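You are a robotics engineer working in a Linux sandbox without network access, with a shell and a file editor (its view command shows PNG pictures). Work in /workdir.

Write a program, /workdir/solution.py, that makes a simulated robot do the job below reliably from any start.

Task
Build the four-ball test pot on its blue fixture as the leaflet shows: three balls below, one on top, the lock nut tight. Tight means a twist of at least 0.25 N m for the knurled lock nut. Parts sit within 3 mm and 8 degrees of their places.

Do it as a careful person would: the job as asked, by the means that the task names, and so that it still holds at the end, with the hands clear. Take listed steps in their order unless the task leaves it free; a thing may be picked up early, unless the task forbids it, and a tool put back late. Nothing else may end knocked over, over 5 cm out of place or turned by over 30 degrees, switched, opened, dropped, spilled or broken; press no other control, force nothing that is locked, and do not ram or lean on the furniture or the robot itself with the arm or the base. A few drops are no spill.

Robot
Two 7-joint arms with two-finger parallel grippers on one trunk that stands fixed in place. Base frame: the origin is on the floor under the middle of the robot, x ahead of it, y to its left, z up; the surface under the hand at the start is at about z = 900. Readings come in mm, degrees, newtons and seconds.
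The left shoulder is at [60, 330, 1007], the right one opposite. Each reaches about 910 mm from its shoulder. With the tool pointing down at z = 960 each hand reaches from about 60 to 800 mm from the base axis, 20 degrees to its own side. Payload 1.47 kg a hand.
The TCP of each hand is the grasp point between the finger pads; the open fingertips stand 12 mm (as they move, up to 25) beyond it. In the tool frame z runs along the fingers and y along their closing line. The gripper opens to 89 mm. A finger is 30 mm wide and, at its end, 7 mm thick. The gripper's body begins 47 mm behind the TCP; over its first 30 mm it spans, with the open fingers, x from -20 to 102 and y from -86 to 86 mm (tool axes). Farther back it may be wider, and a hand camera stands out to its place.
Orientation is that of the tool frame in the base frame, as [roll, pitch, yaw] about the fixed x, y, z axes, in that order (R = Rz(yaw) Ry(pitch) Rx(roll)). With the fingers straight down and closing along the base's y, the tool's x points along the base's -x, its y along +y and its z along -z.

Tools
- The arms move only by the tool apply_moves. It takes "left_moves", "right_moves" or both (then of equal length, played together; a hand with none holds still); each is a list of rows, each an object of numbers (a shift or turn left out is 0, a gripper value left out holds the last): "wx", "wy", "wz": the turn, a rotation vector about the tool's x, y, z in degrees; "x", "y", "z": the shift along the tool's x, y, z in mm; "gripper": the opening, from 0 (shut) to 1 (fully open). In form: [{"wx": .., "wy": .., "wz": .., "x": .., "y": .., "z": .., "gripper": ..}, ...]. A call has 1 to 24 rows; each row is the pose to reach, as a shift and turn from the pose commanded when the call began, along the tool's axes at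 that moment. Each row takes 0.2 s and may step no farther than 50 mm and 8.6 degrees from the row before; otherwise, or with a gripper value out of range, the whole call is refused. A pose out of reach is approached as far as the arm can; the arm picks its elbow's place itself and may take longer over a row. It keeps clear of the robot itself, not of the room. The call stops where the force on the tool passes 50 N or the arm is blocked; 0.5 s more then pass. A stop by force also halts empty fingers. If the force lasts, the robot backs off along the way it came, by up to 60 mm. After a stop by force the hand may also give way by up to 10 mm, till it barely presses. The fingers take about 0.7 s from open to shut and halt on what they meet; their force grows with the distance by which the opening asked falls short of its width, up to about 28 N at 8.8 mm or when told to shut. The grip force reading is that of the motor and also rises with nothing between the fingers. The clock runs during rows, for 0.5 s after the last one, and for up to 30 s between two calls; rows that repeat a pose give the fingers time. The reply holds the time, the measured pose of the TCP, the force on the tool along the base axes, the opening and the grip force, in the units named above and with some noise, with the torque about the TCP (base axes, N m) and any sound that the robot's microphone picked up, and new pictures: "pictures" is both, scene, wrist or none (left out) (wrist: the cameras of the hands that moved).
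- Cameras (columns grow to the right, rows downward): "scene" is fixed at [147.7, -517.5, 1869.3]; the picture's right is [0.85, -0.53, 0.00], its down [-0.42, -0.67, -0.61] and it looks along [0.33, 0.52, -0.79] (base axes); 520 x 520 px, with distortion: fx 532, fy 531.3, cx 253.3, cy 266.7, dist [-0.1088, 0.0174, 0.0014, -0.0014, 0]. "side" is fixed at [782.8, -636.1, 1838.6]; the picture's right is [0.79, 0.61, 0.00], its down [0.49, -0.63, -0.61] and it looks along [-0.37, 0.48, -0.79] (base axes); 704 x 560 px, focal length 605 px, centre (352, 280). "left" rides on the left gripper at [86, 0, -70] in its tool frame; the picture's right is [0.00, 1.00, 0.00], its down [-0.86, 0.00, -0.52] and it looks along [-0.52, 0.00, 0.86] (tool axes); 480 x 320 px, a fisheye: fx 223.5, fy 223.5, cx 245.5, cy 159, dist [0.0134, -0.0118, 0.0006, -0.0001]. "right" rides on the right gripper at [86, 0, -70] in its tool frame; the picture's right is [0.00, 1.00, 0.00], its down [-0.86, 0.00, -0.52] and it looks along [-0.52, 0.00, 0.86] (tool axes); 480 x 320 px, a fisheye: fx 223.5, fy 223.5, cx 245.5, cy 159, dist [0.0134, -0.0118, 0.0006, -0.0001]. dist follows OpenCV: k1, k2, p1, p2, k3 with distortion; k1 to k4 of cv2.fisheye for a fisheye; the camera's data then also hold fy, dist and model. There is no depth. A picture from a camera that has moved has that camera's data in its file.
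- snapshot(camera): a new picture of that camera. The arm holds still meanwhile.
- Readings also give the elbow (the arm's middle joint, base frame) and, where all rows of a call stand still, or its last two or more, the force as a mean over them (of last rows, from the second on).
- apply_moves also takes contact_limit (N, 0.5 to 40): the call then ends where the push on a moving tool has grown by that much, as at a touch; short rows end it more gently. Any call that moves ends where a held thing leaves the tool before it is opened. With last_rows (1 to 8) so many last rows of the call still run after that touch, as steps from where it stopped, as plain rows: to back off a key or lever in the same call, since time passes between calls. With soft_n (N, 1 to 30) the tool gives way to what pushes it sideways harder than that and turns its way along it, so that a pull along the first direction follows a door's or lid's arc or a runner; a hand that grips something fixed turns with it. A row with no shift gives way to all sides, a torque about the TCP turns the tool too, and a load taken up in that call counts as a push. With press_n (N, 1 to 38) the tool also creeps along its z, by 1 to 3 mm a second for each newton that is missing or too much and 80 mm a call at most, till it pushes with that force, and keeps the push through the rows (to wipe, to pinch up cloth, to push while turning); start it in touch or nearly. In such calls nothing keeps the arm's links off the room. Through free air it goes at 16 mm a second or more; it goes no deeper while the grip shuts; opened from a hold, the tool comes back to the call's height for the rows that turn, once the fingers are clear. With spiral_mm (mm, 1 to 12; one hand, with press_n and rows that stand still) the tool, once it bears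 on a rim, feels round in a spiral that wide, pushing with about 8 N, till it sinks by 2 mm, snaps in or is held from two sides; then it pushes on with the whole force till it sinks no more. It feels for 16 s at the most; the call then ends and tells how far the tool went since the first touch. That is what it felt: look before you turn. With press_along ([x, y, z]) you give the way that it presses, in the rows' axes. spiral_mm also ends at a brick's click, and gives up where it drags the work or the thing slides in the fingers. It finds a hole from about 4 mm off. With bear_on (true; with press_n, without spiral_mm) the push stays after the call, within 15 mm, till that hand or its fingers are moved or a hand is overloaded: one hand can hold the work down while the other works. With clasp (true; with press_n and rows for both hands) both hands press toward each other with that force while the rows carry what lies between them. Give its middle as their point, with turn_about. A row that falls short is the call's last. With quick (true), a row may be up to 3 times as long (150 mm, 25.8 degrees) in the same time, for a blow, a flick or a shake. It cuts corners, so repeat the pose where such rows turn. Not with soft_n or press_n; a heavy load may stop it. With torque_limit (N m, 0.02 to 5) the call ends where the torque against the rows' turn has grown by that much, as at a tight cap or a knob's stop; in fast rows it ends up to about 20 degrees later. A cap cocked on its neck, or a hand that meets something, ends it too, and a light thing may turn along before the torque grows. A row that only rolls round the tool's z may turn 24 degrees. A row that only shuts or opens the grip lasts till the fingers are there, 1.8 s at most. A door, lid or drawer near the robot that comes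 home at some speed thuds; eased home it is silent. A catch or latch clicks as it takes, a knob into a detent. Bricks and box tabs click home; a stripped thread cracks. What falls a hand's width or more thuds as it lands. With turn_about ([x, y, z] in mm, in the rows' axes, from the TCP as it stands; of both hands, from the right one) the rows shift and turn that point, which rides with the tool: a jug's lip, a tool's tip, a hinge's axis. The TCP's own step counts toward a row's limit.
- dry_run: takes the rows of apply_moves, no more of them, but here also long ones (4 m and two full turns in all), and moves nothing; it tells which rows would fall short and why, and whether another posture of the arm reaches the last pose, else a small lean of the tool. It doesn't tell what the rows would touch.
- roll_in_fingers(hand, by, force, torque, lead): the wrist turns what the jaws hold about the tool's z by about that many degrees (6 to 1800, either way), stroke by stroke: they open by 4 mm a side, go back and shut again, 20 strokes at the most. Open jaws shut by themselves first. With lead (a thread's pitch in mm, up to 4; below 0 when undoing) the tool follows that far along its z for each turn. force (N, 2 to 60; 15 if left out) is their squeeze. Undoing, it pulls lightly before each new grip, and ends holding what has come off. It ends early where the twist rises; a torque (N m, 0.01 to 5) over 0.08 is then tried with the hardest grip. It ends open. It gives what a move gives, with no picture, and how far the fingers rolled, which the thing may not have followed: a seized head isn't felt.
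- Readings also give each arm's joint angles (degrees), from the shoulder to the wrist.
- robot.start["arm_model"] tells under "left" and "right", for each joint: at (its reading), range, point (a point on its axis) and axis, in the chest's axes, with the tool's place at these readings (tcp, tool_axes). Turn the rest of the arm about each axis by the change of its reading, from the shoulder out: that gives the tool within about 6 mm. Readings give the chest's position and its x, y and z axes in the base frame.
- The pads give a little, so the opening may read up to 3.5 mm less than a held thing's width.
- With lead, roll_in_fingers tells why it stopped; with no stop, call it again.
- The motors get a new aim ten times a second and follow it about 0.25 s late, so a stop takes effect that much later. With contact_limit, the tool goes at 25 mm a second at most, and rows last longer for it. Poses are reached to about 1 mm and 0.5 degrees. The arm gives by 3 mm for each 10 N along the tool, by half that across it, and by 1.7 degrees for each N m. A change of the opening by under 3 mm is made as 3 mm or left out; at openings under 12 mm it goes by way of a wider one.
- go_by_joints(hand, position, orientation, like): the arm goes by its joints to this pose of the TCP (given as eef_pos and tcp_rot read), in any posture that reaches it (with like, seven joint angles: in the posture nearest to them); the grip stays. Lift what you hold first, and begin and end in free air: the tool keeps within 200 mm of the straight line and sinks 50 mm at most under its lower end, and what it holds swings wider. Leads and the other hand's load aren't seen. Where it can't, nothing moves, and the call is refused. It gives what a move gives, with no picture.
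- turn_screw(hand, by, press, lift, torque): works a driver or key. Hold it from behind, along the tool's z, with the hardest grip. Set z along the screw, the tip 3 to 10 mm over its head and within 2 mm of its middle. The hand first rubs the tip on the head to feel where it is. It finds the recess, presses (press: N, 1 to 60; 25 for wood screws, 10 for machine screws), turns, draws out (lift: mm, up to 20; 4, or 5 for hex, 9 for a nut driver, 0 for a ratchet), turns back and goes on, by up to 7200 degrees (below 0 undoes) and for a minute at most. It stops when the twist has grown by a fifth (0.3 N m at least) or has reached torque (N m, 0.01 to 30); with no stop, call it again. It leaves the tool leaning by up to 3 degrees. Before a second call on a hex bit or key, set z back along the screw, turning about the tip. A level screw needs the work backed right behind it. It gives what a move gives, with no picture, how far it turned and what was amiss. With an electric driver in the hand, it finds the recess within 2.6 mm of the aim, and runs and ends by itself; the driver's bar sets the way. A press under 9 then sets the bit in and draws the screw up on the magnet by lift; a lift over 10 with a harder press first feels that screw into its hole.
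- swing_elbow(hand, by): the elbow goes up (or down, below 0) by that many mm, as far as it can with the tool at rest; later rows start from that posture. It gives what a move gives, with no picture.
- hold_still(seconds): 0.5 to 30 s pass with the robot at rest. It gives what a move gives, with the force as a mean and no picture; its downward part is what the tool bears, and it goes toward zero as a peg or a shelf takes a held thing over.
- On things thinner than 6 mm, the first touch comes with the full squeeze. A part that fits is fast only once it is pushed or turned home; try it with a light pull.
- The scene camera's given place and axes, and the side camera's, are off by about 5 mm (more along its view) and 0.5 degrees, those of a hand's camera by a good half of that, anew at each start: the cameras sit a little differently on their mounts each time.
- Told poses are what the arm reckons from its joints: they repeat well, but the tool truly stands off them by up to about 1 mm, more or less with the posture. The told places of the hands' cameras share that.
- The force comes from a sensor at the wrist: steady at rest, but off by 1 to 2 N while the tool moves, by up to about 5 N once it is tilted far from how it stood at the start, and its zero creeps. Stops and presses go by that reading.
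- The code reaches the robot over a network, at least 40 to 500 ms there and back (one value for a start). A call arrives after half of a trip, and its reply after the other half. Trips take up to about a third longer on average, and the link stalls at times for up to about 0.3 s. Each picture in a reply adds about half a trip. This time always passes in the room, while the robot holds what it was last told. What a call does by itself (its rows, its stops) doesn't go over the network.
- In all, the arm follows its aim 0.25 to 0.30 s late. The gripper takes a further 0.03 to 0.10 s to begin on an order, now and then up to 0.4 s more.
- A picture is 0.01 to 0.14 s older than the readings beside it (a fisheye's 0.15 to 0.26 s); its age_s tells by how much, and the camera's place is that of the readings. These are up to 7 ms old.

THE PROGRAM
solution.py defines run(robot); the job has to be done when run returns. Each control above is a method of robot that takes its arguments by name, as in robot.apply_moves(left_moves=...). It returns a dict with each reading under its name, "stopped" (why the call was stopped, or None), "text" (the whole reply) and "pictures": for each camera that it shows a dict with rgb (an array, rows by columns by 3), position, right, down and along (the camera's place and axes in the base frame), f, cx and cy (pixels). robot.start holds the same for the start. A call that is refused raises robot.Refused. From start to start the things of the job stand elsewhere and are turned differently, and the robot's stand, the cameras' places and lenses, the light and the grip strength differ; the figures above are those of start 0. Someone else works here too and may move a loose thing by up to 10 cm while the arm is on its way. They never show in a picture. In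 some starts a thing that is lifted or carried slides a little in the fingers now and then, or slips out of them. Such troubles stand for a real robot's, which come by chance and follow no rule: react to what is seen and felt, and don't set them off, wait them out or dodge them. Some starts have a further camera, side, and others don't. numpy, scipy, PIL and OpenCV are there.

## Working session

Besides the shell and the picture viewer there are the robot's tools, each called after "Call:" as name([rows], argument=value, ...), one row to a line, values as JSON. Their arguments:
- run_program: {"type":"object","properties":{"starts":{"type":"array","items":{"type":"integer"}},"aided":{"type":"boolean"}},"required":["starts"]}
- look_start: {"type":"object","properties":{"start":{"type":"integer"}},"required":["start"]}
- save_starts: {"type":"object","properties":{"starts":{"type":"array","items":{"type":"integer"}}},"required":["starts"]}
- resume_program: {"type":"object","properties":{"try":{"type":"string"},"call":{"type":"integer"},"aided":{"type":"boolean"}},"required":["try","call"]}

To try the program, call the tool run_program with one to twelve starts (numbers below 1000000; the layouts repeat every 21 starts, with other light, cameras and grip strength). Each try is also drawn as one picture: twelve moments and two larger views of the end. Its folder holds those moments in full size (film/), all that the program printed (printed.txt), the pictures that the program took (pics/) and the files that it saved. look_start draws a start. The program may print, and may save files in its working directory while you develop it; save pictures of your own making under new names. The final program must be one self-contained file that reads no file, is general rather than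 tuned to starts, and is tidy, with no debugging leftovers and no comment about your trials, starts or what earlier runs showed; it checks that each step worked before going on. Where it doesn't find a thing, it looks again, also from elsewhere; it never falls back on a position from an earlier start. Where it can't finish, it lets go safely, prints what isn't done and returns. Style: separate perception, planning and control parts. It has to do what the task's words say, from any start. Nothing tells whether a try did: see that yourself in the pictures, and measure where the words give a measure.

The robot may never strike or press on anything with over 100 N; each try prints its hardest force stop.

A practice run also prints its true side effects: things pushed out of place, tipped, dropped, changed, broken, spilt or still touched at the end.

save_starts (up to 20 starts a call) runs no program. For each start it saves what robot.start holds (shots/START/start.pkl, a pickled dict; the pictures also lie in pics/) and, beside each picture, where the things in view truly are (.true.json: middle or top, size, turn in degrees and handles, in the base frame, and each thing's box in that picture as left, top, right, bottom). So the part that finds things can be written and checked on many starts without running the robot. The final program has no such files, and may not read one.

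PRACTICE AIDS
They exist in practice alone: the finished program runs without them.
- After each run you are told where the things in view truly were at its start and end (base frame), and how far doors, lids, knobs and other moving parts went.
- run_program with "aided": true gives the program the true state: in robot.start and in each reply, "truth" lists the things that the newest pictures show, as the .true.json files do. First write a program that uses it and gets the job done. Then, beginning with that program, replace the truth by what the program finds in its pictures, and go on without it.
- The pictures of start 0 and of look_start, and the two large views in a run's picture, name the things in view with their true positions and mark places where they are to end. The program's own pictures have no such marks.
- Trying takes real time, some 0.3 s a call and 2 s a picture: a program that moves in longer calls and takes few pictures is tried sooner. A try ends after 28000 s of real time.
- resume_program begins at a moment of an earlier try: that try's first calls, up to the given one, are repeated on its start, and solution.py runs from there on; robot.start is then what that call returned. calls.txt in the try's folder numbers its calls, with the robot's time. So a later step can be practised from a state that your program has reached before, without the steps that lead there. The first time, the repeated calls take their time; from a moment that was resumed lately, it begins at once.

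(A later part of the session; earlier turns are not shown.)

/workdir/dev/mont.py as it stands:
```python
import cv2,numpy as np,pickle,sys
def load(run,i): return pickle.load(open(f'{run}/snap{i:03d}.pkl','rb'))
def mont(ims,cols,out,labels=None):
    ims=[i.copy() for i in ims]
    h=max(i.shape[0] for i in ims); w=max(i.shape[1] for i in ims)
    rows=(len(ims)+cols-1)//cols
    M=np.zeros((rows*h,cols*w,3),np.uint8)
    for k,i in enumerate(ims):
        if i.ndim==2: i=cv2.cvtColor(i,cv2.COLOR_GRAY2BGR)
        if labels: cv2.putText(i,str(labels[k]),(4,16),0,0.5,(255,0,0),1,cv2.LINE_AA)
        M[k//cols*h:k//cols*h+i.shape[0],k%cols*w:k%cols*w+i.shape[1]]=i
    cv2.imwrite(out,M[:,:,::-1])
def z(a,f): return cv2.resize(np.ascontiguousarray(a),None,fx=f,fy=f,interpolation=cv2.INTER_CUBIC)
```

```bash
cd /workdir; cat src/e_scene.py src/f_plan.py
```

```text
# ======================================================================================
# Perception: what stands where
# ======================================================================================

def box_distance(points, frame, box):
    low, high = np.array(box[0::2]), np.array(box[1::2])
    beyond = np.abs(frame.local(points) - (low + high) / 2) - (high - low) / 2
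    return np.linalg.norm(np.maximum(beyond, 0), axis=-1) + np.minimum(beyond.max(-1), 0)


def cylinder_distance(points, frame, radius, height):
    local = frame.local(points)
    out, over = np.hypot(local[..., 0], local[..., 1]) - radius, np.abs(local[..., 2] - height / 2) - height / 2
    return np.hypot(np.maximum(out, 0), np.maximum(over, 0)) + np.minimum(np.maximum(out, over), 0)


def leaflet_distance(points, frame):
    """Never more than the true distance to the wedge that the leaflet's stand fills."""
    x, y, z = np.moveaxis(frame.local(points), -1, 0)
    top, lean = leaflet_point(0, LEAFLET_LENGTH), np.radians(LEAFLET_LEAN)
    front, side = z * np.sin(lean) - y * np.cos(lean), np.abs(x) - LEAFLET_WIDTH / 2
    section = np.maximum.reduce([front, z - top[2], y - LEAFLET_FOOT])
    return np.hypot(np.maximum(section, 0), np.maximum(side, 0)) + np.minimum(np.maximum(section, side), 0)


@dataclass(eq=False)
class Item:
    """A part and where it was last seen."""
    kind: Kind
    frame: Frame

    def distance(self, points):
        if self.kind is BALL:
            return np.linalg.norm(points - self.frame.place((0, 0, BALL_R)), axis=-1) - BALL_R
        rims = {r: z for r, z in self.kind.outline[1:4:2] if r > 0}
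        parts = [cylinder_distance(points, self.frame, r, z + 0.4) for r, z in rims.items()]
        if self.kind is POT:
            handle = (20, HANDLE_END, -HANDLE_R, HANDLE_R, 0, HANDLE_Z + HANDLE_R)
            parts.append(box_distance(points, self.frame, handle))
        return np.minimum.reduce(parts)


@dataclass
class Scene:
    """What is known of the table."""
    fixture: Frame = None
    leaflet: Frame = None
    board: Frame = None
    loose: list = field(default_factory=list)
    built: list = field(default_factory=list)

    def distance(self, points, skip=()):
        """From each point to the nearest thing on the table, the table itself aside."""
        parts = [item.distance(points) for item in self.loose + self.built if item not in skip]
        if self.fixture:
            parts += [box_distance(points, self.fixture, (*PLATE, 0, PLATE_H + 0.4)),
                      box_distance(points, self.fixture, (*POSTS, 0, POSTS_H)),
                      cylinder_distance(points, self.fixture, PIN_R, PLATE_H + PIN_H + 1)]
        if self.board:
            parts += [box_distance(points, self.board, (*BOARD, 0, BOARD_PLATE_H)),
                      box_distance(points, self.board, (*BOARD_SEATS, 0, BOARD_H))]
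        if self.leaflet:
            parts.append(leaflet_distance(points, self.leaflet) - 4)
        return np.minimum.reduce(parts + [np.full(points.shape[:-1], 500.0)])

    def bears(self, foot):
        """Whether something solid lies right under this point."""
        under = foot - (0, 0, 2)
        return (replace(self, loose=[], built=[]).distance(under) < 0
                or any(in_solid(item.kind, item.frame.local(under)) for item in self.loose))

    def in_sight(self, eye, target, skip=()):
        """Whether nothing stands between."""
        return self.distance(np.linspace(eye, target, 40)[:-3], skip).min() > 1


@dataclass
class Load:
    """A part in the fingers; hold is its frame in the tool frame."""
    kind: Kind
    hold: Frame

    def skin(self):
        points = [Edges.circle((0, 0, z), r, 16).points for r, z in self.kind.outline[:2]]
        if self.kind is POT:
            points.append(Edges.line((20, 0, HANDLE_Z - HANDLE_R), (HANDLE_END + 10, 0, HANDLE_Z - HANDLE_R), 12).points)
        return self.hold.place(np.vstack(points))

    def tool_for(self, frame):
        """The tool frame that brings the part to this frame."""
        return frame.carry(self.hold.inverse())


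def locate_parts(views, scene, kinds, area=WORK_AREA):
    """Those of these parts that the views show upright on the table."""
    chart, options, found = Chart(views, *area, 1.5), [], []
    for kind in kinds:
        for votes, x, y in chart.peaks(part_votes(chart, kind, TABLE_Z), 3, 15):
            near = views_of(views, (x, y, TABLE_Z + kind.height / 2), 4)
            frame, shown = fit_upright(near, kind, Frame.level(x, y), 2.5)
            if votes > 0.12 and shown > 0.27:
                options.append((votes * shown, Item(kind, with_handle(near, frame) if kind is POT else frame)))
    for _, item in sorted(options, key=lambda option: -option[0]):
        taken = replace(scene, loose=[other for other in scene.loose + found if other.kind is not BALL])
        if all(other.kind is not item.kind for other in found) and taken.distance(item.frame.at + (0, 0, 4)) > item.kind.radius - 6:
            found.append(item)
    return found


def locate_balls(views, scene, area=WORK_AREA):
    """What looks like loose balls, on the table or on top of a flat thing, as (votes, item), the likeliest first."""
    decks = [(scene.fixture.place((26, 0, 0)), 90, PLATE_H)] + [(scene.board.at, 80, BOARD_PLATE_H)] * bool(scene.board)
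    decks += [(item.frame.at, 30, item.kind.height) for item in scene.loose if item.kind in (DISC, RING, COLLAR)]
    charts = [(Chart(views, *area, 1.5), 0.0)] + [(Chart.around(views, at, reach, 1.0), top) for at, reach, top in decks]
    options, found = [], []
    for chart, top in charts:
        for votes, x, y in chart.peaks(ball_votes(chart, TABLE_Z + top), 12 if top else 60, 8):
            foot = np.array([x, y, TABLE_Z + top])
            u, v, _ = scene.fixture.local(foot)
            borne = not top or scene.bears(foot)
            if borne and scene.distance(foot + (0, 0, BALL_R)) > BALL_R - 2.5:
                decoy = in_box(LABEL, 0)(u, v) or np.linalg.norm(np.subtract(SCREWS, (u, v)), axis=1).min() < 6
                options.append((votes * (0.3 if decoy else 1) * (0.2 + 0.8 * ramp(np.hypot(u, v), 620, 470)), foot))
    for votes, foot in sorted(options, key=lambda option: -option[0]):
        if votes > 0.04 and all(np.linalg.norm(foot[:2] - item.frame.at[:2]) > 10 for _, item in found):
            found.append((votes, Item(BALL, Frame(foot))))
    return found


def relocate(view, item, reach, hiders=()):
    """The part's frame if this close view shows it within reach of where it was, else None."""
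    if item.kind is BALL:
        chart = Chart.around([view], item.frame.at, reach + 4, 0.4)
        near = np.linalg.norm(chart.points(0)[..., :2] - item.frame.at[:2], axis=-1) < reach
        votes, x, y = chart.peaks(ball_votes(chart, item.frame.at[2]) * near, 1, 1)[0]
        return Frame(np.array([x, y, item.frame.at[2]]), item.frame.axes) if votes > 0.22 else None
    frame, shown = fit_upright([view], item.kind, item.frame, reach, hiders)
    if shown < 0.22:
        return None
    return with_handle([view], frame, 10) if item.kind is POT else frame


def refit_load(view, load):
    """The load as this view shows it between the fingers, where it may have slid or tilted; None if it does not."""
    tool = view.tool
    if load.kind is BALL:
        frame = relocate(view, Item(BALL, tool.carry(load.hold)), 8)
        return frame and Load(BALL, Frame(tool.local(frame.at) * (1, 0, 1), load.hold.axes))
    pivot = load.hold.place((0, 0, load.kind.grip_height + 4))

    def frame_of(values):
        turn = Rotation.from_euler("y", values[3], degrees=True).as_matrix()
        return tool.carry(Frame(pivot + turn @ (load.hold.at - pivot) + values[:3], turn @ load.hold.axes))

    slides = level_shifts(12, 0.8)[:, (0, 2, 1)]
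    tilts = np.arange(-24, 25, 3)
    shown = np.array([support([view], load.kind, frame_of(np.array([0, 0, 0, tilt])), slides @ tool.axes.T) for tilt in tilts])
    shown *= 1 - 0.004 * np.abs(tilts)[:, None] - 0.008 * np.linalg.norm(slides, axis=1)
    tilt, slide = np.unravel_index(np.argmax(shown), shown.shape)
    values = align([view], load.kind, frame_of, (*slides[slide], tilts[tilt]), np.array([1, 0.3, 0.3, 0.5]), (2.0, 1.5))
    frame = frame_of(values)
    if support([view], load.kind, frame)[0] < 0.22:
        return None
    return Load(load.kind, tool.inverse().carry(with_handle([view], frame, 10) if load.kind is POT else frame))

# ======================================================================================
# Planning
# ======================================================================================

class Trouble(Exception):
    """A step went otherwise than planned; the job may look again and retry."""


def hand_frame(at, azimuth, lean=0.0):
    """The tool pointing down with its camera side toward azimuth, and its fingers leaning that way."""
    lean_turn = Rotation.from_euler("y", lean, degrees=True).as_matrix()
    return Frame(np.array(at, float), turn_z(azimuth) @ np.diag([1.0, -1.0, -1.0]) @ lean_turn)


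def hand_angles(tool):
    """The azimuth and lean of a tool frame."""
    azimuth = heading(tool.axes[:, 1]) + 90
    return azimuth, float(np.degrees(np.arctan2(tool.axes[:, 2] @ toward(azimuth), -tool.axes[2, 2])))


class Kinematics:
    """One arm's joints, from the model that the robot gives."""

    MAX_TWIST = 150.0       # how far the camera side may turn from pointing away from the shoulder
    LEAST_BEND = 35.0       # of the elbow

    def __init__(self, start, hand):
        model = start["arm_model"][hand]
        chest = Frame(np.array(start["chest position"], float), np.array(start["chest axes"], float).T)
        self.rest, self.limits = np.array(model["at"]), np.array(model["range"])
        self.points, self.axes = chest.place(model["point"]), np.array(model["axis"]) @ chest.axes.T
        self.axes /= np.linalg.norm(self.axes, axis=1, keepdims=True)
        self.tcp = chest.place(model["tcp"])
        self.tool_axes = Rotation.from_matrix(chest.axes @ np.array(model["tool_axes"]).T).as_matrix()
        self.shoulder, self.sense = self.points[0], np.sign(self.axes[0, 2])

    def outward(self, at):
        return heading(np.asarray(at)[:2] - self.shoulder[:2])

    def twist(self, tool):
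        return wrap(hand_angles(tool)[0] - self.outward(tool.at))

    def forward(self, joints):
        """For rows of joint angles: TCPs, tool axes, and a point and the direction of each joint's axis."""
        turn, shift = np.tile(np.eye(3), (len(joints), 1, 1)), np.zeros((len(joints), 3))
        points, axes = [], []
        for i in range(7):
            points.append(turn @ self.points[i] + shift)
            axes.append(turn @ self.axes[i])
            turn = turn @ Rotation.from_rotvec(np.outer(joints[:, i] - self.rest[i], self.axes[i]), degrees=True).as_matrix()
            shift = points[-1] - turn @ self.points[i]
        return turn @ self.tcp + shift, turn @ self.tool_axes, np.stack(points, 1), np.stack(axes, 1)

    def inverse(self, tools):
        """Elbow-up joint angles for these tool frames, and which of them are reached."""
        at, axes = np.array([tool.at for tool in tools]), np.array([tool.axes for tool in tools])
        twists = np.array([self.twist(tool) for tool in tools])
        joints = np.tile([0, 15, 0, 90, 0, 70, 0.0], (len(tools), 1))
        joints[:, 0], joints[:, 6] = [self.sense * self.outward(p) for p in at], -self.sense * twists
        for step in range(32):
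            tcp, turned, points, pivots = self.forward(joints)
            miss = np.hstack([(at - tcp) / 300, Rotation.from_matrix(axes @ turned.transpose(0, 2, 1)).as_rotvec()])
            effect = np.concatenate([np.cross(pivots, tcp[:, None] - points) / 300, pivots], 2)
            upright = np.diag([0, 0, 3e-3, 0, 1e-3, 0, 0]) * (step < 22)
            change = np.linalg.solve(effect @ effect.transpose(0, 2, 1) + upright + 1e-3 * np.eye(7),
                                     effect @ miss[..., None] - (np.radians(joints) @ upright)[..., None])
            joints = np.clip(joints + np.clip(np.degrees(change[..., 0]), -15, 15), *(self.limits + (6, -6)).T)
            joints[:, 3] = np.clip(joints[:, 3], self.LEAST_BEND, 158)
        return joints, (np.linalg.norm(miss, axis=1) < 1e-3) & (np.abs(twists) <= self.MAX_TWIST) & (joints[:, 5] > 8)

    def between(self, start, goal, pace=40.0, turn_pace=8.0):
        """Tool frames along the straight way, turning the way round that the wrist allows."""
        (_, lean0), (_, lean1) = hand_angles(start), hand_angles(goal)
        azimuth0, azimuth1 = (self.outward(tool.at) + self.twist(tool) for tool in (start, goal))
        if abs(wrap(azimuth1 - azimuth0)) < 15:
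            azimuth1 = azimuth0 + wrap(azimuth1 - azimuth0)
        count = max(np.linalg.norm(goal.at - start.at) / pace, np.hypot(azimuth1 - azimuth0, lean1 - lean0) / turn_pace)
        return [hand_frame(start.at + share * (goal.at - start.at), azimuth0 + share * (azimuth1 - azimuth0),
                           lean0 + share * (lean1 - lean0))
                for share in np.linspace(0, 1, int(np.ceil(max(count, 1))) + 1)[1:]]

    def swing(self, joints0, joints1):
        """Tool frames along the way that the joints take from one posture to another."""
        count = int(np.abs(np.subtract(joints1, joints0))[:6].max() / 1.5 + abs(joints1[6] - joints0[6]) / 12) + 2
        tcp, axes, _, _ = self.forward(np.linspace(joints0, joints1, count))
        return [Frame(at, turned) for at, turned in zip(tcp, axes)]


def box_skin(box, spacing):
    grids = [np.linspace(a, b, int(np.ceil((b - a) / spacing)) + 1) for a, b in zip(box[0::2], box[1::2])]
    points = np.array(list(product(*grids)))
    return points[np.any((points == box[0::2]) | (points == box[1::2]), axis=1)]


@lru_cache(maxsize=None)
def hand_skin(gap):
    """Points on the hand in the tool frame, and the room that each needs beyond the asked margin."""
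    skins = [box_skin(box, 5 if i < 2 else 10 if i < 8 else 24) for i, box in enumerate(hand_boxes(gap))]
    return np.vstack(skins), np.concatenate([np.full(len(skin), 0 if i < 4 else 5) for i, skin in enumerate(skins)])


def clearance(scene, tools, gap, load=None, skip=(), table=True):
    """For each tool frame, the least room between the hand with its load and the things on the table."""
    points, extra = hand_skin(round(gap))
    if load:
        skin = load.skin()
        points, extra = np.vstack([points, skin]), np.concatenate([extra, np.zeros(len(skin))])
    placed = np.array([tool.place(points) for tool in tools])
    room = scene.distance(placed, skip)
    if table:
        room = np.minimum(room, placed[..., 2] - TABLE_Z)
    return (room - extra).min(1)


def arm_is_clear(scene, kinematics, joints):
    """For rows of joint angles: whether wrist and forearm keep off the leaflet."""
    _, _, points, _ = kinematics.forward(joints)
    return scene.distance(np.linspace(points[:, 5], points[:, 3], 8)).min(0) > 70


def first_feasible(scene, kinematics, tools, gap, margin, wanted=lambda tool: True):
    """The first of these tool frames that the arm reaches with room to spare, or None."""
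    for first in range(0, len(tools), 60):
        batch = tools[first:first + 60]
        joints, reached = kinematics.inverse(batch)
        for tool, good in zip(batch, reached & arm_is_clear(scene, kinematics, joints)):
            if good and wanted(tool) and clearance(scene, [tool], gap)[0] > margin:
                return tool
    return None


def plan_view(scene, kinematics, target, azimuth, distance, floor, strict=1.0):
    """A tool frame from which the open hand's camera sees the target, from about above and this far away.

    The camera side points toward azimuth as nearly as strict asks; the TCP stays above floor.
    """
    options = []
    for turn, lean, down, side, far in product((0, -25, 25, -50, 50, -90, 90), (0, 15, 30, 45), (-20, -5, 8),
                                               (0, -20, 20), (1, 1.25, 1.6, 2)):
        tool = hand_frame((0, 0, 0), azimuth + turn, lean)
        ray = tool.axes @ Rotation.from_euler("xy", (side, -CAMERA_LEAN - down), degrees=True).apply((0, 0, 1))
        tool = tool.shifted(target - far * distance * ray - tool.axes @ CAMERA_AT)
        slant = np.degrees(np.arccos(-ray[2]))
        if tool.at[2] >= floor:
            options.append((strict * abs(turn) + 100 * (far - 1) + slant + 0.3 * abs(side) + 0.5 * lean, tool))
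    tools = [tool for _, tool in sorted(options, key=lambda option: option[0])]
    bare = replace(scene, loose=[], built=[], fixture=None, board=None)
    return first_feasible(scene, kinematics, tools, FULL_GAP, 20, lambda tool: bare.in_sight(tool.place(CAMERA_AT), target))


def plan_route(scene, kinematics, start, joints, goal, gap, load=None):
    """Legs (tool frame, joint angles or None for a straight line) from start to goal, as low as is safe."""
    ends = clearance(scene, [start, goal], gap, load)
    far = start.distance(goal) > 90 or Rotation.from_matrix(start.axes.T @ goal.axes).magnitude() > np.radians(25)
    by_joints = far and load is None

    def backed_off(tool, height, pull):
        rise = max(height - tool.at[2], 0)
        return tool.shifted(np.array([0, 0, rise]) - pull * max(rise, 40) * toward(kinematics.outward(tool.at)))

    def line_is_free(a, b, need):
        tools = kinematics.between(a, b, 12.0)
        return clearance(scene, tools, gap, load).min() >= need and kinematics.inverse(tools[::3] + [b])[1].all()

    lowest, highest = sorted((start.at[2], goal.at[2]))
    heights = [lowest] + [highest + lift for lift in (0, 20, 45, 80, 130, 200, 270)]
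    for height, pull0, pull1 in sorted(product(heights, (0, 0.6, 2), (0, 0.6, 2)), key=lambda way: way[0] + 70 * sum(way[1:])):
        up, over = backed_off(start, height, pull0), backed_off(goal, height, pull1)
        need = 22 if by_joints else 12 if far else min(8, ends.min() - 1)
        (_, posture), reached = kinematics.inverse([up, over])
        if not reached[1] or not (reached[0] or np.allclose(up.at, start.at)):
            continue
        if by_joints:
            before = joints if np.allclose(up.at, start.at) else posture_near(kinematics, joints, up)
            if clearance(scene, kinematics.swing(before, posture), gap).min() < need:
                continue
        elif not line_is_free(up, over, need):
            continue
        legs = [(start, up, min(8, ends[0] - 1)), (over, goal, min(8, ends[1] - 1))]
        if all(np.allclose(a.at, b.at) or line_is_free(a, b, room) for a, b, room in legs):
            route = [(up, None)] if not np.allclose(up.at, start.at) else []
            route.append((over, posture if by_joints else None))
            return route + ([(goal, None)] if not np.allclose(over.at, goal.at) else [])
    raise Trouble("no free way for the hand")


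def posture_near(kinematics, joints, tool):
    """About the posture that the arm has after going straight from these joint angles to the tool frame."""
    joints = np.array([joints], float)
    for _ in range(12):
        tcp, turned, points, pivots = kinematics.forward(joints)
        miss = np.hstack([(tool.at - tcp[0]) / 300, Rotation.from_matrix(tool.axes @ turned[0].T).as_rotvec()])
        effect = np.hstack([np.cross(pivots[0], tcp[0] - points[0]) / 300, pivots[0]])
        joints += np.degrees(np.linalg.solve(effect @ effect.T + 1e-3 * np.eye(7), effect @ miss)).clip(-8, 8)
    return joints[0]
```

```bash
cd /workdir; cat src/g_grasp.py src/h_control.py
```

```text
HOVER = 30.0            # how far above a grasp the hand stops to look
SEAT_LEANS = (0, 5, 10)
FAR_LEANS = (0, 10, 20, 30, 40, 50)


@dataclass
class Grasp:
    """A way to take a part: with which hand, how it will sit in the fingers, and how wide they open."""
    hand: str
    load: Load
    yaw: float          # of the part's frame; for a round part, the hand's azimuth
    gap: float
    cost: float

    def tool(self, frame):
        return self.load.tool_for(Frame(frame.at, frame.axes if self.load.kind is POT else turn_z(self.yaw)))

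    def hover(self, frame):
        return self.tool(frame).raised(max(HOVER, self.load.kind.height - self.load.kind.grip_height + 12))


def planned_load(kind, lean, offset, spin):
    """An upright part between leaning fingers, offset along their width, their lowest corner at its grip height."""
    tool = hand_frame((0, 0, 0), 0, lean)
    edge = kind.grip_height + (FINGER_HALF_WIDTH + offset) * np.sin(np.radians(lean))
    tool = tool.shifted(np.array([0, 0, edge]) - tool.axes @ (offset, 0, fingertip(2 * kind.radius)))
    return Load(kind, tool.inverse().carry(Frame.level(0, 0, 0, spin)))


def reachable(scene, kinematics, *series):
    """For lists of tool frames of equal length: at which indices the arm reaches all of them."""
    joints, reached = kinematics.inverse([tool for tools in series for tool in tools])
    return (reached & arm_is_clear(scene, kinematics, joints)).reshape(len(series), -1).all(0)


def plan_grasps(scene, hand, kinematics, item, lean):
    """The grasps with this lean that the arm reaches and that leave room round the hand, the best first."""
    kind, outward, options = item.kind, kinematics.outward(item.frame.at), []
    azimuths = item.frame.yaw + np.array([0, 180, -20, 20, -40, 40, 160, 200, 140, 220]) if kind is POT else outward + np.arange(-135, 136, 15)
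    for azimuth, offset, slack in product(azimuths, (0, -8, 8) if lean == 0 else (-9,), (18, 11)):
        yaw = item.frame.yaw if kind is POT else azimuth
        cost = 0.04 * abs(wrap(azimuth - outward)) + 0.08 * abs(wrap(azimuth - yaw)) + 0.6 * abs(offset) + (18 - slack)
        options.append(Grasp(hand, planned_load(kind, lean, offset, yaw - azimuth), yaw, 2 * kind.radius + slack, cost))
    good = reachable(scene, kinematics, *([pose(grasp, item.frame) for grasp in options] for pose in (Grasp.tool, Grasp.hover)))
    grasps = []
    under = [other for other in scene.loose if other is not item and other.distance(item.frame.at) < 1]
    for grasp in (grasp for grasp, reached in zip(options, good) if reached):
        tool, hover = grasp.tool(item.frame), grasp.hover(item.frame)
        room = clearance(scene, [tool.raised(2), tool.raised(12), hover], grasp.gap, skip=under + [item] * (kind is not POT)).min()
        if room > 3:
            seen = scene.in_sight(hover.place(CAMERA_AT), item.frame.at + (0, 0, kind.height / 2), [item])
            beside = clearance(scene, [tool.raised(2), hover], grasp.gap, skip=under + [item], table=False).min()
            grasps.append(replace(grasp, cost=grasp.cost + 3 * max(9 - beside, 0) + 30 * (not seen)))
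    return sorted(grasps, key=lambda grasp: grasp.cost)


def plan_setting(scene, kinematics, load, at, above, yaw=None):
    """The part's frame with which the hand can set it down at this place, coming from so far above; or None."""
    yaws = [yaw] if yaw is not None else [kinematics.outward(at) + turn for turn in sorted(range(-135, 136, 15), key=abs)]
    frames = [Frame(np.asarray(at, float), turn_z(yaw)) for yaw in yaws]
    tools = [load.tool_for(frame) for frame in frames]
    around, gap = replace(scene, built=[], fixture=None), 2 * load.kind.radius + 12
    for frame, tool, good in zip(frames, tools, reachable(scene, kinematics, tools, [tool.raised(above) for tool in tools])):
        if good and clearance(around, [tool, tool.raised(above)], gap, table=False).min() > 8:
            return frame
    return None


def seat_setting(scene, kinematics, load, step, fixture):
    """plan_setting for a step's seat."""
    above = step.entry - step.seat[2] - step.drop + 8
    return plan_setting(scene, kinematics, load, fixture.place(step.seat) + (0, 0, step.drop), above,
                        fixture.yaw if step.kind is POT else None)


def plan_direct(scene, arms, item, step):
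    """The best grasp with which one hand brings the part to its seat, or None."""
    rest, best = replace(scene, loose=[other for other in scene.loose if other is not item]), None
    for lean, (hand, kinematics) in product(SEAT_LEANS, arms.items()):
        extra = 2.0 * lean + 0.01 * np.linalg.norm(item.frame.at - kinematics.shoulder)
        if best and best.cost < extra:
            continue
        for grasp in plan_grasps(scene, hand, kinematics, item, lean)[:12 if item.kind is POT else 2]:
            if seat_setting(rest, kinematics, grasp.load, step, scene.fixture):
                if not best or grasp.cost + extra < best.cost:
                    best = replace(grasp, cost=grasp.cost + extra)
                break
    return best


def plan_any_grasp(scene, arms, item):
    """The best grasp of either hand, however far it has to lean, or None."""
    for lean in FAR_LEANS:
        grasps = [replace(grasp, cost=grasp.cost + 0.05 * np.linalg.norm(item.frame.at - kinematics.shoulder))
                  for hand, kinematics in arms.items() for grasp in plan_grasps(scene, hand, kinematics, item, lean)[:1]]
        if grasps:
            return min(grasps, key=lambda grasp: grasp.cost)
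    return None


def plan_spot(scene, arms, hand, load, near, step=None):
    """A free place on the table where the hand can set its load down, and from which it gets to the step's seat."""
    spots = np.array([(x, y, TABLE_Z) for x in np.arange(340, 721, 20.0) for y in np.arange(-360, 361, 20.0)])
    room = scene.distance(spots + (0, 0, 5)) - load.kind.radius
    stretch = np.max([np.linalg.norm(spots - kinematics.shoulder, axis=1) for kinematics in arms.values()], axis=0)
    cost = np.linalg.norm(spots - near, axis=1) + 4 * np.maximum(60 - room, 0) + 2 * np.maximum(stretch - 660, 0)
    for at in spots[np.argsort(cost)][room[np.argsort(cost)] > 30][:40]:
        for yaw in (-90, -45, -135, 0, 45, 90) if load.kind is POT else (None,):
            if yaw is not None and scene.distance(at + np.outer((45, 70, 95), toward(yaw)) + (0, 0, 8)).min() < 20:
                continue
            frame = plan_setting(scene, arms[hand], load, at, HOVER, yaw)
            if frame:
                item = Item(load.kind, frame)
                if not step or plan_direct(replace(scene, loose=scene.loose + [item]), arms, item, step):
                    return frame
    raise Trouble(f"no free place for the {load.kind.name}")

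# ======================================================================================
# Control
# ======================================================================================

class Arm:
    """One arm with its gripper and camera; the only place where the robot is called."""

    def __init__(self, robot, hand):
        self.robot, self.hand = robot, hand
        self.kinematics = Kinematics(robot.start, hand)
        self.mount = np.zeros(6)
        self.load = None
        self.axes = None
        self._read(robot.start)

    def _read(self, reply):
        """Keeps the readings.  The arm ignores very small turns, so rows go by the orientation last asked."""
        reading = lambda name: reply[f"{self.hand}_{name}"]
        measured = Rotation.from_euler("xyz", reading("tcp_rot"), degrees=True)
        self.tool = Frame(np.array(reading("eef_pos"), float), measured.as_matrix())
        if self.axes is None or (measured.inv() * Rotation.from_matrix(self.axes)).magnitude() > np.radians(0.8):
            self.axes = self.tool.axes
        self.gap, self.joints = reading("finger_gap"), np.array(reading("joint angles"))
        self.force, self.moment = np.array(reading("wrist_force")), np.array(reading("moment"))
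        return reply

    def _call(self, name, **arguments):
        try:
            return self._read(getattr(self.robot, name)(**arguments))
        except self.robot.Refused as refusal:
            raise Trouble(f"{name} was refused: {refusal}") from None

    def _rows(self, rows, **options):
        return self._call("apply_moves", **{f"{self.hand}_moves": rows}, **options)

    @property
    def aim(self):
        return Frame(self.tool.at, self.axes)

    def follow(self, tools, gap=None, **options):
        """Goes through these tool frames; tells whether something stopped the hand."""
        while tools:
            aim, rows = self.aim, []
            for tool in tools[:20]:
                turn = Rotation.from_matrix(aim.axes.T @ tool.axes).as_rotvec(degrees=True)
                rows.append(dict(zip(("x", "y", "z", "wx", "wy", "wz"), map(float, (*aim.local(tool.at), *turn)))))
            if gap is not None:
                rows[0]["gripper"] = float(np.clip(gap / FULL_GAP, 0, 1))
            self.axes, tools = tools[len(rows) - 1].axes, tools[len(rows):]
            if self._rows(rows, **options)["stopped"]:
                return True
        return False

    def line(self, goal, pace=40.0, gap=None):
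        """A straight move through free air."""
        if self.follow(self.kinematics.between(self.aim, goal, pace), gap):
            raise Trouble("the hand was stopped on its way")
        if np.linalg.norm(self.tool.at - goal.at) > 4:
            raise Trouble("the hand fell short")

    def feel(self, goal, limit=3.0, pace=3.0):
        """A slow straight move that ends at a touch; tells whether it touched."""
        return self.follow(self.kinematics.between(self.aim, goal, pace), contact_limit=limit)

    def swing(self, goal, posture):
        """A move by the joints, which also brings the elbow back up."""
        orientation = Rotation.from_matrix(goal.axes).as_euler("xyz", degrees=True)
        self.axes = goal.axes
        reply = self._call("go_by_joints", hand=self.hand, position=goal.at.tolist(), orientation=orientation.tolist(),
                           like=posture.tolist())
        if reply["stopped"]:
            raise Trouble("the hand was stopped on its way")

    def travel(self, scene, goal):
        for tool, posture in plan_route(scene, self.kinematics, self.aim, self.joints, goal, self.gap, self.load):
            if posture is None:
                self.line(tool, 30.0 if self.load else 45.0)
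            else:
                self.swing(tool, posture)

    def set_gap(self, gap):
        self._rows([{"gripper": float(np.clip(gap / FULL_GAP, 0, 1))}])

    def look(self):
        picture = self.robot.snapshot(camera=self.hand)["pictures"][self.hand]
        return View(picture, self.hand, self.tool, self.gap, self.mount)


    def grip(self, load):
        """Shuts the fingers on a part and checks by their gap that they have it."""
        self.set_gap(0)
        if not -4.5 < self.gap - 2 * load.kind.radius < 2.5:
            raise Trouble(f"the fingers did not get the {load.kind.name}")
        self.load = load

    def check_grip(self):
        if self.gap < 2 * self.load.kind.radius - 5:
            kind, self.load = self.load.kind, None
            raise Trouble(f"the {kind.name} has left the fingers")

    def release(self):
        self.set_gap(self.gap + (8 if self.load.kind is BALL else 12))
        self.load = None

    def press(self, force, spiral=None):
        """Pushes straight down; with spiral, feels round that far for the way in."""
        options = {"spiral_mm": spiral} if spiral else {}
        self._rows([{}] * 6, press_n=force, press_along=self.axes[2].dot(-1).tolist(), **options)

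    def screw(self, turn, torque, lead):
        """Turns what stands between the fingers clockwise, seen from above."""
        return self._call("roll_in_fingers", hand=self.hand, by=turn, force=30, torque=torque, lead=lead)
```

```bash
cd /workdir; cat src/i_job.py; cat dev/x_job.py dev/use.sh dev/lg.sh dev/lib.py
```

```text
# ======================================================================================
# The job
# ======================================================================================

SIDE = {"left": 1, "right": -1}


class Job:
    """Goes through the leaflet's steps and checks each one."""

    def __init__(self, robot):
        self.arms = {hand: Arm(robot, hand) for hand in HANDS}
        self.kinematics = {hand: arm.kinematics for hand, arm in self.arms.items()}
        self.scene = Scene()
        self.fixtures = {}          # the fixture's frame as each arm reckons it
        self.parked = set()
        self.views = [View(robot.start["pictures"][hand], hand, arm.tool, arm.gap, arm.mount) for hand, arm in self.arms.items()]

    # ---- hands ----

    def park(self, hand):
        if hand not in self.parked:
            self.arms[hand].travel(self.scene, hand_frame((300, 450 * SIDE[hand], 1150), 0))
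            self.parked.add(hand)

    def call_up(self, hand):
        """The arm, with the other one out of its way."""
        for other in HANDS:
            if other != hand:
                self.park(other)
        self.parked.discard(hand)
        return self.arms[hand]

    # ---- looking ----

    def look_at(self, hand, target, azimuth, distance, floor, strict=1.0):
        """A view of the target as a list, empty if the arm can't get one."""
        tool = plan_view(self.scene, self.kinematics[hand], np.asarray(target, float), azimuth, distance, floor, strict)
        if not tool:
            return []
        arm = self.call_up(hand)
        arm.travel(self.scene, tool)
        return [arm.look()]

    def survey(self):
        scene = self.scene
        for hand in HANDS:
            arm = self.call_up(hand)
            arm.travel(scene, hand_frame((520, 120 * SIDE[hand], 1200), 0, 58))
            self.views.append(arm.look())
            score, leaflet = search_leaflet(self.views)
            scene.leaflet = leaflet if score > 0.45 else scene.leaflet
            for x, y in ((380, 90), (380, 330), (580, 330), (780, 330), (780, 90), (580, 90)):
                self.views += self.look_at(hand, (x, y * SIDE[hand], TABLE_Z), 0, 250, TABLE_Z + 140)
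        score, scene.fixture = search_fixture(self.views)
        if score < 0.3:
            raise Trouble("the blue fixture was not found")
        for hand in reversed(HANDS):
            self.calibrate(hand)
        scene.fixture = self.fixtures[min(HANDS, key=lambda hand: np.linalg.norm(scene.fixture.at - self.kinematics[hand].shoulder))]
        score, board = search_board(self.views)
        scene.board = board if score > 0.4 else None
        scene.loose = locate_parts(self.views, scene, TURNED_PARTS)
        scene.loose += [item for _, item in locate_balls(self.views, scene)[:4]]

    def calibrate(self, hand):
        middle = self.scene.fixture.place((26, 0, PLATE_H))
        for turn in (-110, 0, 110):
            self.views += self.look_at(hand, middle, self.kinematics[hand].outward(middle) + turn * SIDE[hand], 170, TABLE_Z + 90)
        views = views_of([view for view in self.views if view.hand == hand], middle, 7)
        self.arms[hand].mount[:], self.fixtures[hand] = calibrate(views, self.scene.fixture)

    def look_around(self, at, reach=140):
        """Looks over the table round this place and puts right what is known of it."""
        hand = min(HANDS, key=lambda hand: np.linalg.norm(at - self.kinematics[hand].shoulder))
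        outward, views = self.kinematics[hand].outward(at), []
        self.call_up(hand).set_gap(FULL_GAP)
        for shift in np.vstack([np.zeros(3), 0.6 * reach * toward(outward + np.array([45, 135, 225, 315]))]):
            views += self.look_at(hand, (*(at + shift)[:2], TABLE_Z), outward, 220, TABLE_Z + 120, 0.3)
        scene, area = self.scene, (at[:2] - reach - 30, at[:2] + reach + 30)
        scene.loose = [item for item in scene.loose if np.abs(item.frame.at - at)[:2].max() > reach]
        known = [item.kind for item in scene.loose + scene.built]
        scene.loose += locate_parts(views, scene, [kind for kind in TURNED_PARTS if kind not in known], area)
        scene.loose += [item for votes, item in locate_balls(views, scene, area) if votes > 0.18][:4 - known.count(BALL)]

    # ---- handling ----

    def pick(self, item, grasp):
        arm = self.call_up(grasp.hand)
        arm.travel(self.scene, grasp.hover(item.frame))
        arm.set_gap(grasp.gap)
        frame = relocate(arm.look(), item, 8)
        if not frame:
            raise Trouble(f"the {item.kind.name} is not where it was")
        item.frame = frame
        if arm.feel(grasp.tool(frame)):
            raise Trouble(f"the fingers met something on their way to the {item.kind.name}")
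        arm.grip(grasp.load)
        self.scene.loose.remove(item)
        arm.line(arm.aim.raised(20), 10)
        self.check_load(arm)
        return arm

    def check_load(self, arm):
        arm.check_grip()
        view = arm.look()
        load = refit_load(view, arm.load)
        if not load:
            raise Trouble(f"the {arm.load.kind.name} does not sit well in the fingers")
        arm.load = load
        return view

    def move_aside(self, item, step=None):
        """Sets a part down on a free piece of table from which it is easier to take."""
        grasp = plan_any_grasp(self.scene, self.kinematics, item)
        if not grasp:
            raise Trouble(f"no hand can take the {item.kind.name}")
        arm = self.pick(item, grasp)
        self.put_down(arm, step)

    def put_down(self, arm, step=None):
        frame = plan_spot(self.scene, self.kinematics, arm.hand, arm.load, arm.tool.carry(arm.load.hold).at, step)
        arm.travel(self.scene, arm.load.tool_for(frame).raised(15))
        self.check_load(arm)
        arm.feel(arm.load.tool_for(frame).raised(-1.5))
        self.scene.loose.append(Item(arm.load.kind, frame))
        arm.release()
        arm.line(arm.aim.raised(HOVER + 10))

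    def fit(self, arm, step):
        """Brings the part in the fingers to its seat and lets go."""
        fixture = self.fixtures[arm.hand]
        frame = seat_setting(self.scene, arm.kinematics, arm.load, step, fixture)
        if not frame:
            raise Trouble(f"the hand can't bring the {step.kind.name} to its seat")
        above = fixture.at[2] + step.entry + 7 - frame.at[2]
        arm.travel(self.scene, arm.load.tool_for(frame).raised(above))
        self.check_load(arm)
        goal = arm.load.tool_for(frame)
        if step.drop:
            arm.feel(goal)
        else:
            arm.feel(goal.raised(-2.5))
            if arm.tool.at[2] > goal.at[2] + 2 and step.kind is not NUT:
                arm.press(10, 3)
        arm.check_grip()
        if step.kind is NUT:
            raise SystemExit
        if arm.tool.at[2] > goal.at[2] + 2.5:
            raise Trouble(f"the {step.kind.name} does not go home")
        arm.release()
        self.scene.built.append(Item(step.kind, frame.raised(-step.drop)))
        arm.line(arm.aim.raised(max(HOVER, step.kind.height - step.kind.grip_height + 12)))
        arm.look()

    def do(self, step):
        items = [item for item in self.scene.loose if item.kind is step.kind]
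        if not items:
            raise Trouble(f"no {step.kind.name} was found")
        options = [(plan_direct(self.scene, self.kinematics, item, step), item) for item in items]
        grasp, item = min(options, key=lambda option: option[0].cost if option[0] else np.inf)
        if not grasp:
            self.move_aside(item, step)
            return self.do(step)
        self.fit(self.pick(item, grasp), step)

    def build(self):
        self.survey()
        for item in [item for item in self.scene.loose if item.frame.at[2] > TABLE_Z + 3]:
            self.move_aside(item, STEPS[3])
        for step in STEPS:
            self.do(step)
from rec import Rec
import builtins,traceback,pickle
_TN={'thrust disc':'bronze thrust disc','ball pot':'steel ball pot','ball cup':'black ball cup','clamp ring':'brass clamp ring','lock nut':'knurled lock nut','splash collar':'green splash collar','ball chuck':'black ball chuck','test ball':'steel test ball'}
def _spy(robot):
    def note(*a): robot.log.write('    # '+' '.join(map(str,a))+'\n'); robot.log.flush()
    def truth(kind,at):
        ts=[t for t in (robot.last_truth or []) if t['name']==_TN[kind.name]]
        if not ts: return ''
        def foot(t): return np.array(t['centre'])-(0,0,round(kind.height)/2)-(32.5*toward(t['yaw']) if kind is POT else 0)
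        t=min(ts,key=lambda t:np.linalg.norm(foot(t)-at)); return f"true-est {foot(t)-at} tilt {t['tilt']}"+(f" yaw {t['yaw']}" if kind is POT else '')
    G=globals()
    def wrapf(name,fmt):
        f=G[name]
        def g(*a,**k):
            r=f(*a,**k); note(name,fmt(a,r)); return r
        G[name]=g
    wrapf('relocate',lambda a,r:f"{a[1].kind.name} {a[1].frame.at} -> "+('None' if r is None else f"{r.at} yaw {r.yaw:.1f} "+truth(a[1].kind,r.at)))
    wrapf('refit_load',lambda a,r:f"{a[1].kind.name} {a[1].hold.at} -> "+('None' if r is None else f"{r.hold.at} tilt {a[0].tool.carry(r.hold).tilt:.1f} yaw {a[0].tool.carry(r.hold).yaw:.1f} "+truth(a[1].kind,a[0].tool.place(r.hold.at))))
    wrapf('calibrate',lambda a,r:f"{a[0][0].hand} {r[0]} {r[1].at} {r[1].yaw:.2f}")
    wrapf('locate_parts',lambda a,r:' '.join(f"{i.kind.name.split()[-1]}{i.frame.at[:2].round()}" for i in r))
    wrapf('locate_balls',lambda a,r:' '.join(f"{v:.2f}{i.frame.at.round()}" for v,i in r[:6]))
    init=Trouble.__init__
    def tinit(s,*a): init(s,*a); note('TROUBLE',*a)
    Trouble.__init__=tinit
    look=Arm.look
    def look2(s):
        v=look(s); pickle.dump(s.mount,open(f'mount_{s.hand}.pkl','wb'))
        fx=getattr(robot,'job',None) and robot.job.scene.fixture
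        if fx and robot.last_truth and robot.job.scene.built and s.load is None:
            o=[f"{t['name'].split()[-1]}{(np.array(t['centre'])-fx.at).round()}"+(f"T{t['tilt']}" if t['tilt'] else '') for t in robot.last_truth if np.hypot(*(np.array(t['centre'])-fx.at)[:2])<42 and t['name'] in _TN.values()]
            if np.hypot(*(s.tool.at-fx.at)[:2])<40: note('stack',' '.join(o))
        return v
    Arm.look=look2
    return note
def run(robot):
    robot=Rec(robot); note=_spy(robot); job=robot.job=Job(robot)
    try: job.build()
    except Trouble as t: print('trouble',t)
    except SystemExit: print('exit')
    pickle.dump(dict(mounts={h:a.mount for h,a in job.arms.items()},fixtures={h:(f.at,f.axes) for h,f in job.fixtures.items()}),open('state.pkl','wb'))
#!/bin/bash
# use.sh FILE: development solution = src + FILE
cd /workdir; { cat src/*.py; echo "import sys,time; sys.path.insert(0,'/workdir/dev'); np.set_printoptions(suppress=True,linewidth=200,precision=2)"; cat "$1"; } > solution.py; python3 -m py_compile solution.py
#!/bin/bash
# lg.sh RUN FROM TO : compact log
awk -v a=${2:-0} -v b=${3:-9999} '{ if ($1 ~ /^[0-9]+$/) n=$1; if (n>=a && n<=b) print }' runs/$1/log.txt | sed -E "s/ q\[.*//; s/'//g; s/, /,/g; s/ +/ /g; s/ M\[[^]]*\]//; s/\{[0-9a-z:, .-]*\}x//; s/appl[y_]* //" | grep -v '^[0-9]* snap' | cut -c1-${W:-230}
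import sys,glob,pickle,time,json
sys.path.insert(0,'/workdir/dev')
from mont import mont,load,z as zoom
import numpy as np
np.set_printoptions(suppress=True,linewidth=200,precision=2)
for _f in sorted(glob.glob('/workdir/src/*.py')): exec(compile(open(_f).read(),_f,'exec'))
def oldview(d,mount=None):
    return View(d,d['cam'],Frame(np.array(d['tcp']),Rotation.from_euler('xyz',d['rot'],degrees=True).as_matrix()),d['gap'],np.zeros(6) if mount is None else mount)
def runviews(r,mounts=None):
    mounts=mounts or {h:np.zeros(6) for h in HANDS}
    D=[pickle.load(open(f,'rb')) for f in sorted(glob.glob(r+'/snap*.pkl'))]
    return [oldview(d,mounts[d['cam']]) for d in D if d['cam'] in HANDS],D
import re,os
def calviews(r):
    f=r+'/notes.txt' if os.path.exists(r+'/notes.txt') else r+'/printed.txt'
    cal=[np.array(m.split(),float) for m in re.findall(r'cal \d+ \[(.*?)\]',open(f).read())]
    V,D=runviews(r,dict(zip(HANDS,cal)))
    th={}
    for d in D:
        for t in d['truth'] or []: th[(t['name'],tuple(np.round(t['centre'])))]=t
    return V,D,list(th.values())
def jobviews(r):
    r='/workdir/runs/'+r if not r.startswith(('runs','/')) else r
    M={h:(pickle.load(open(f'{r}/mount_{h}.pkl','rb')) if os.path.exists(f'{r}/mount_{h}.pkl') else np.zeros(6)) for h in HANDS}
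    return M,r
def jobview(r,i):
    M,r=jobviews(r); d=load(r,i); return oldview(d,M[d['cam']]),d
def snapmap(r):
    return {int(a):int(b) for a,b in re.findall(r'^(\d+) snap \w #(\d+)',open(jobviews(r)[1]+'/log.txt').read(),re.M)}
```

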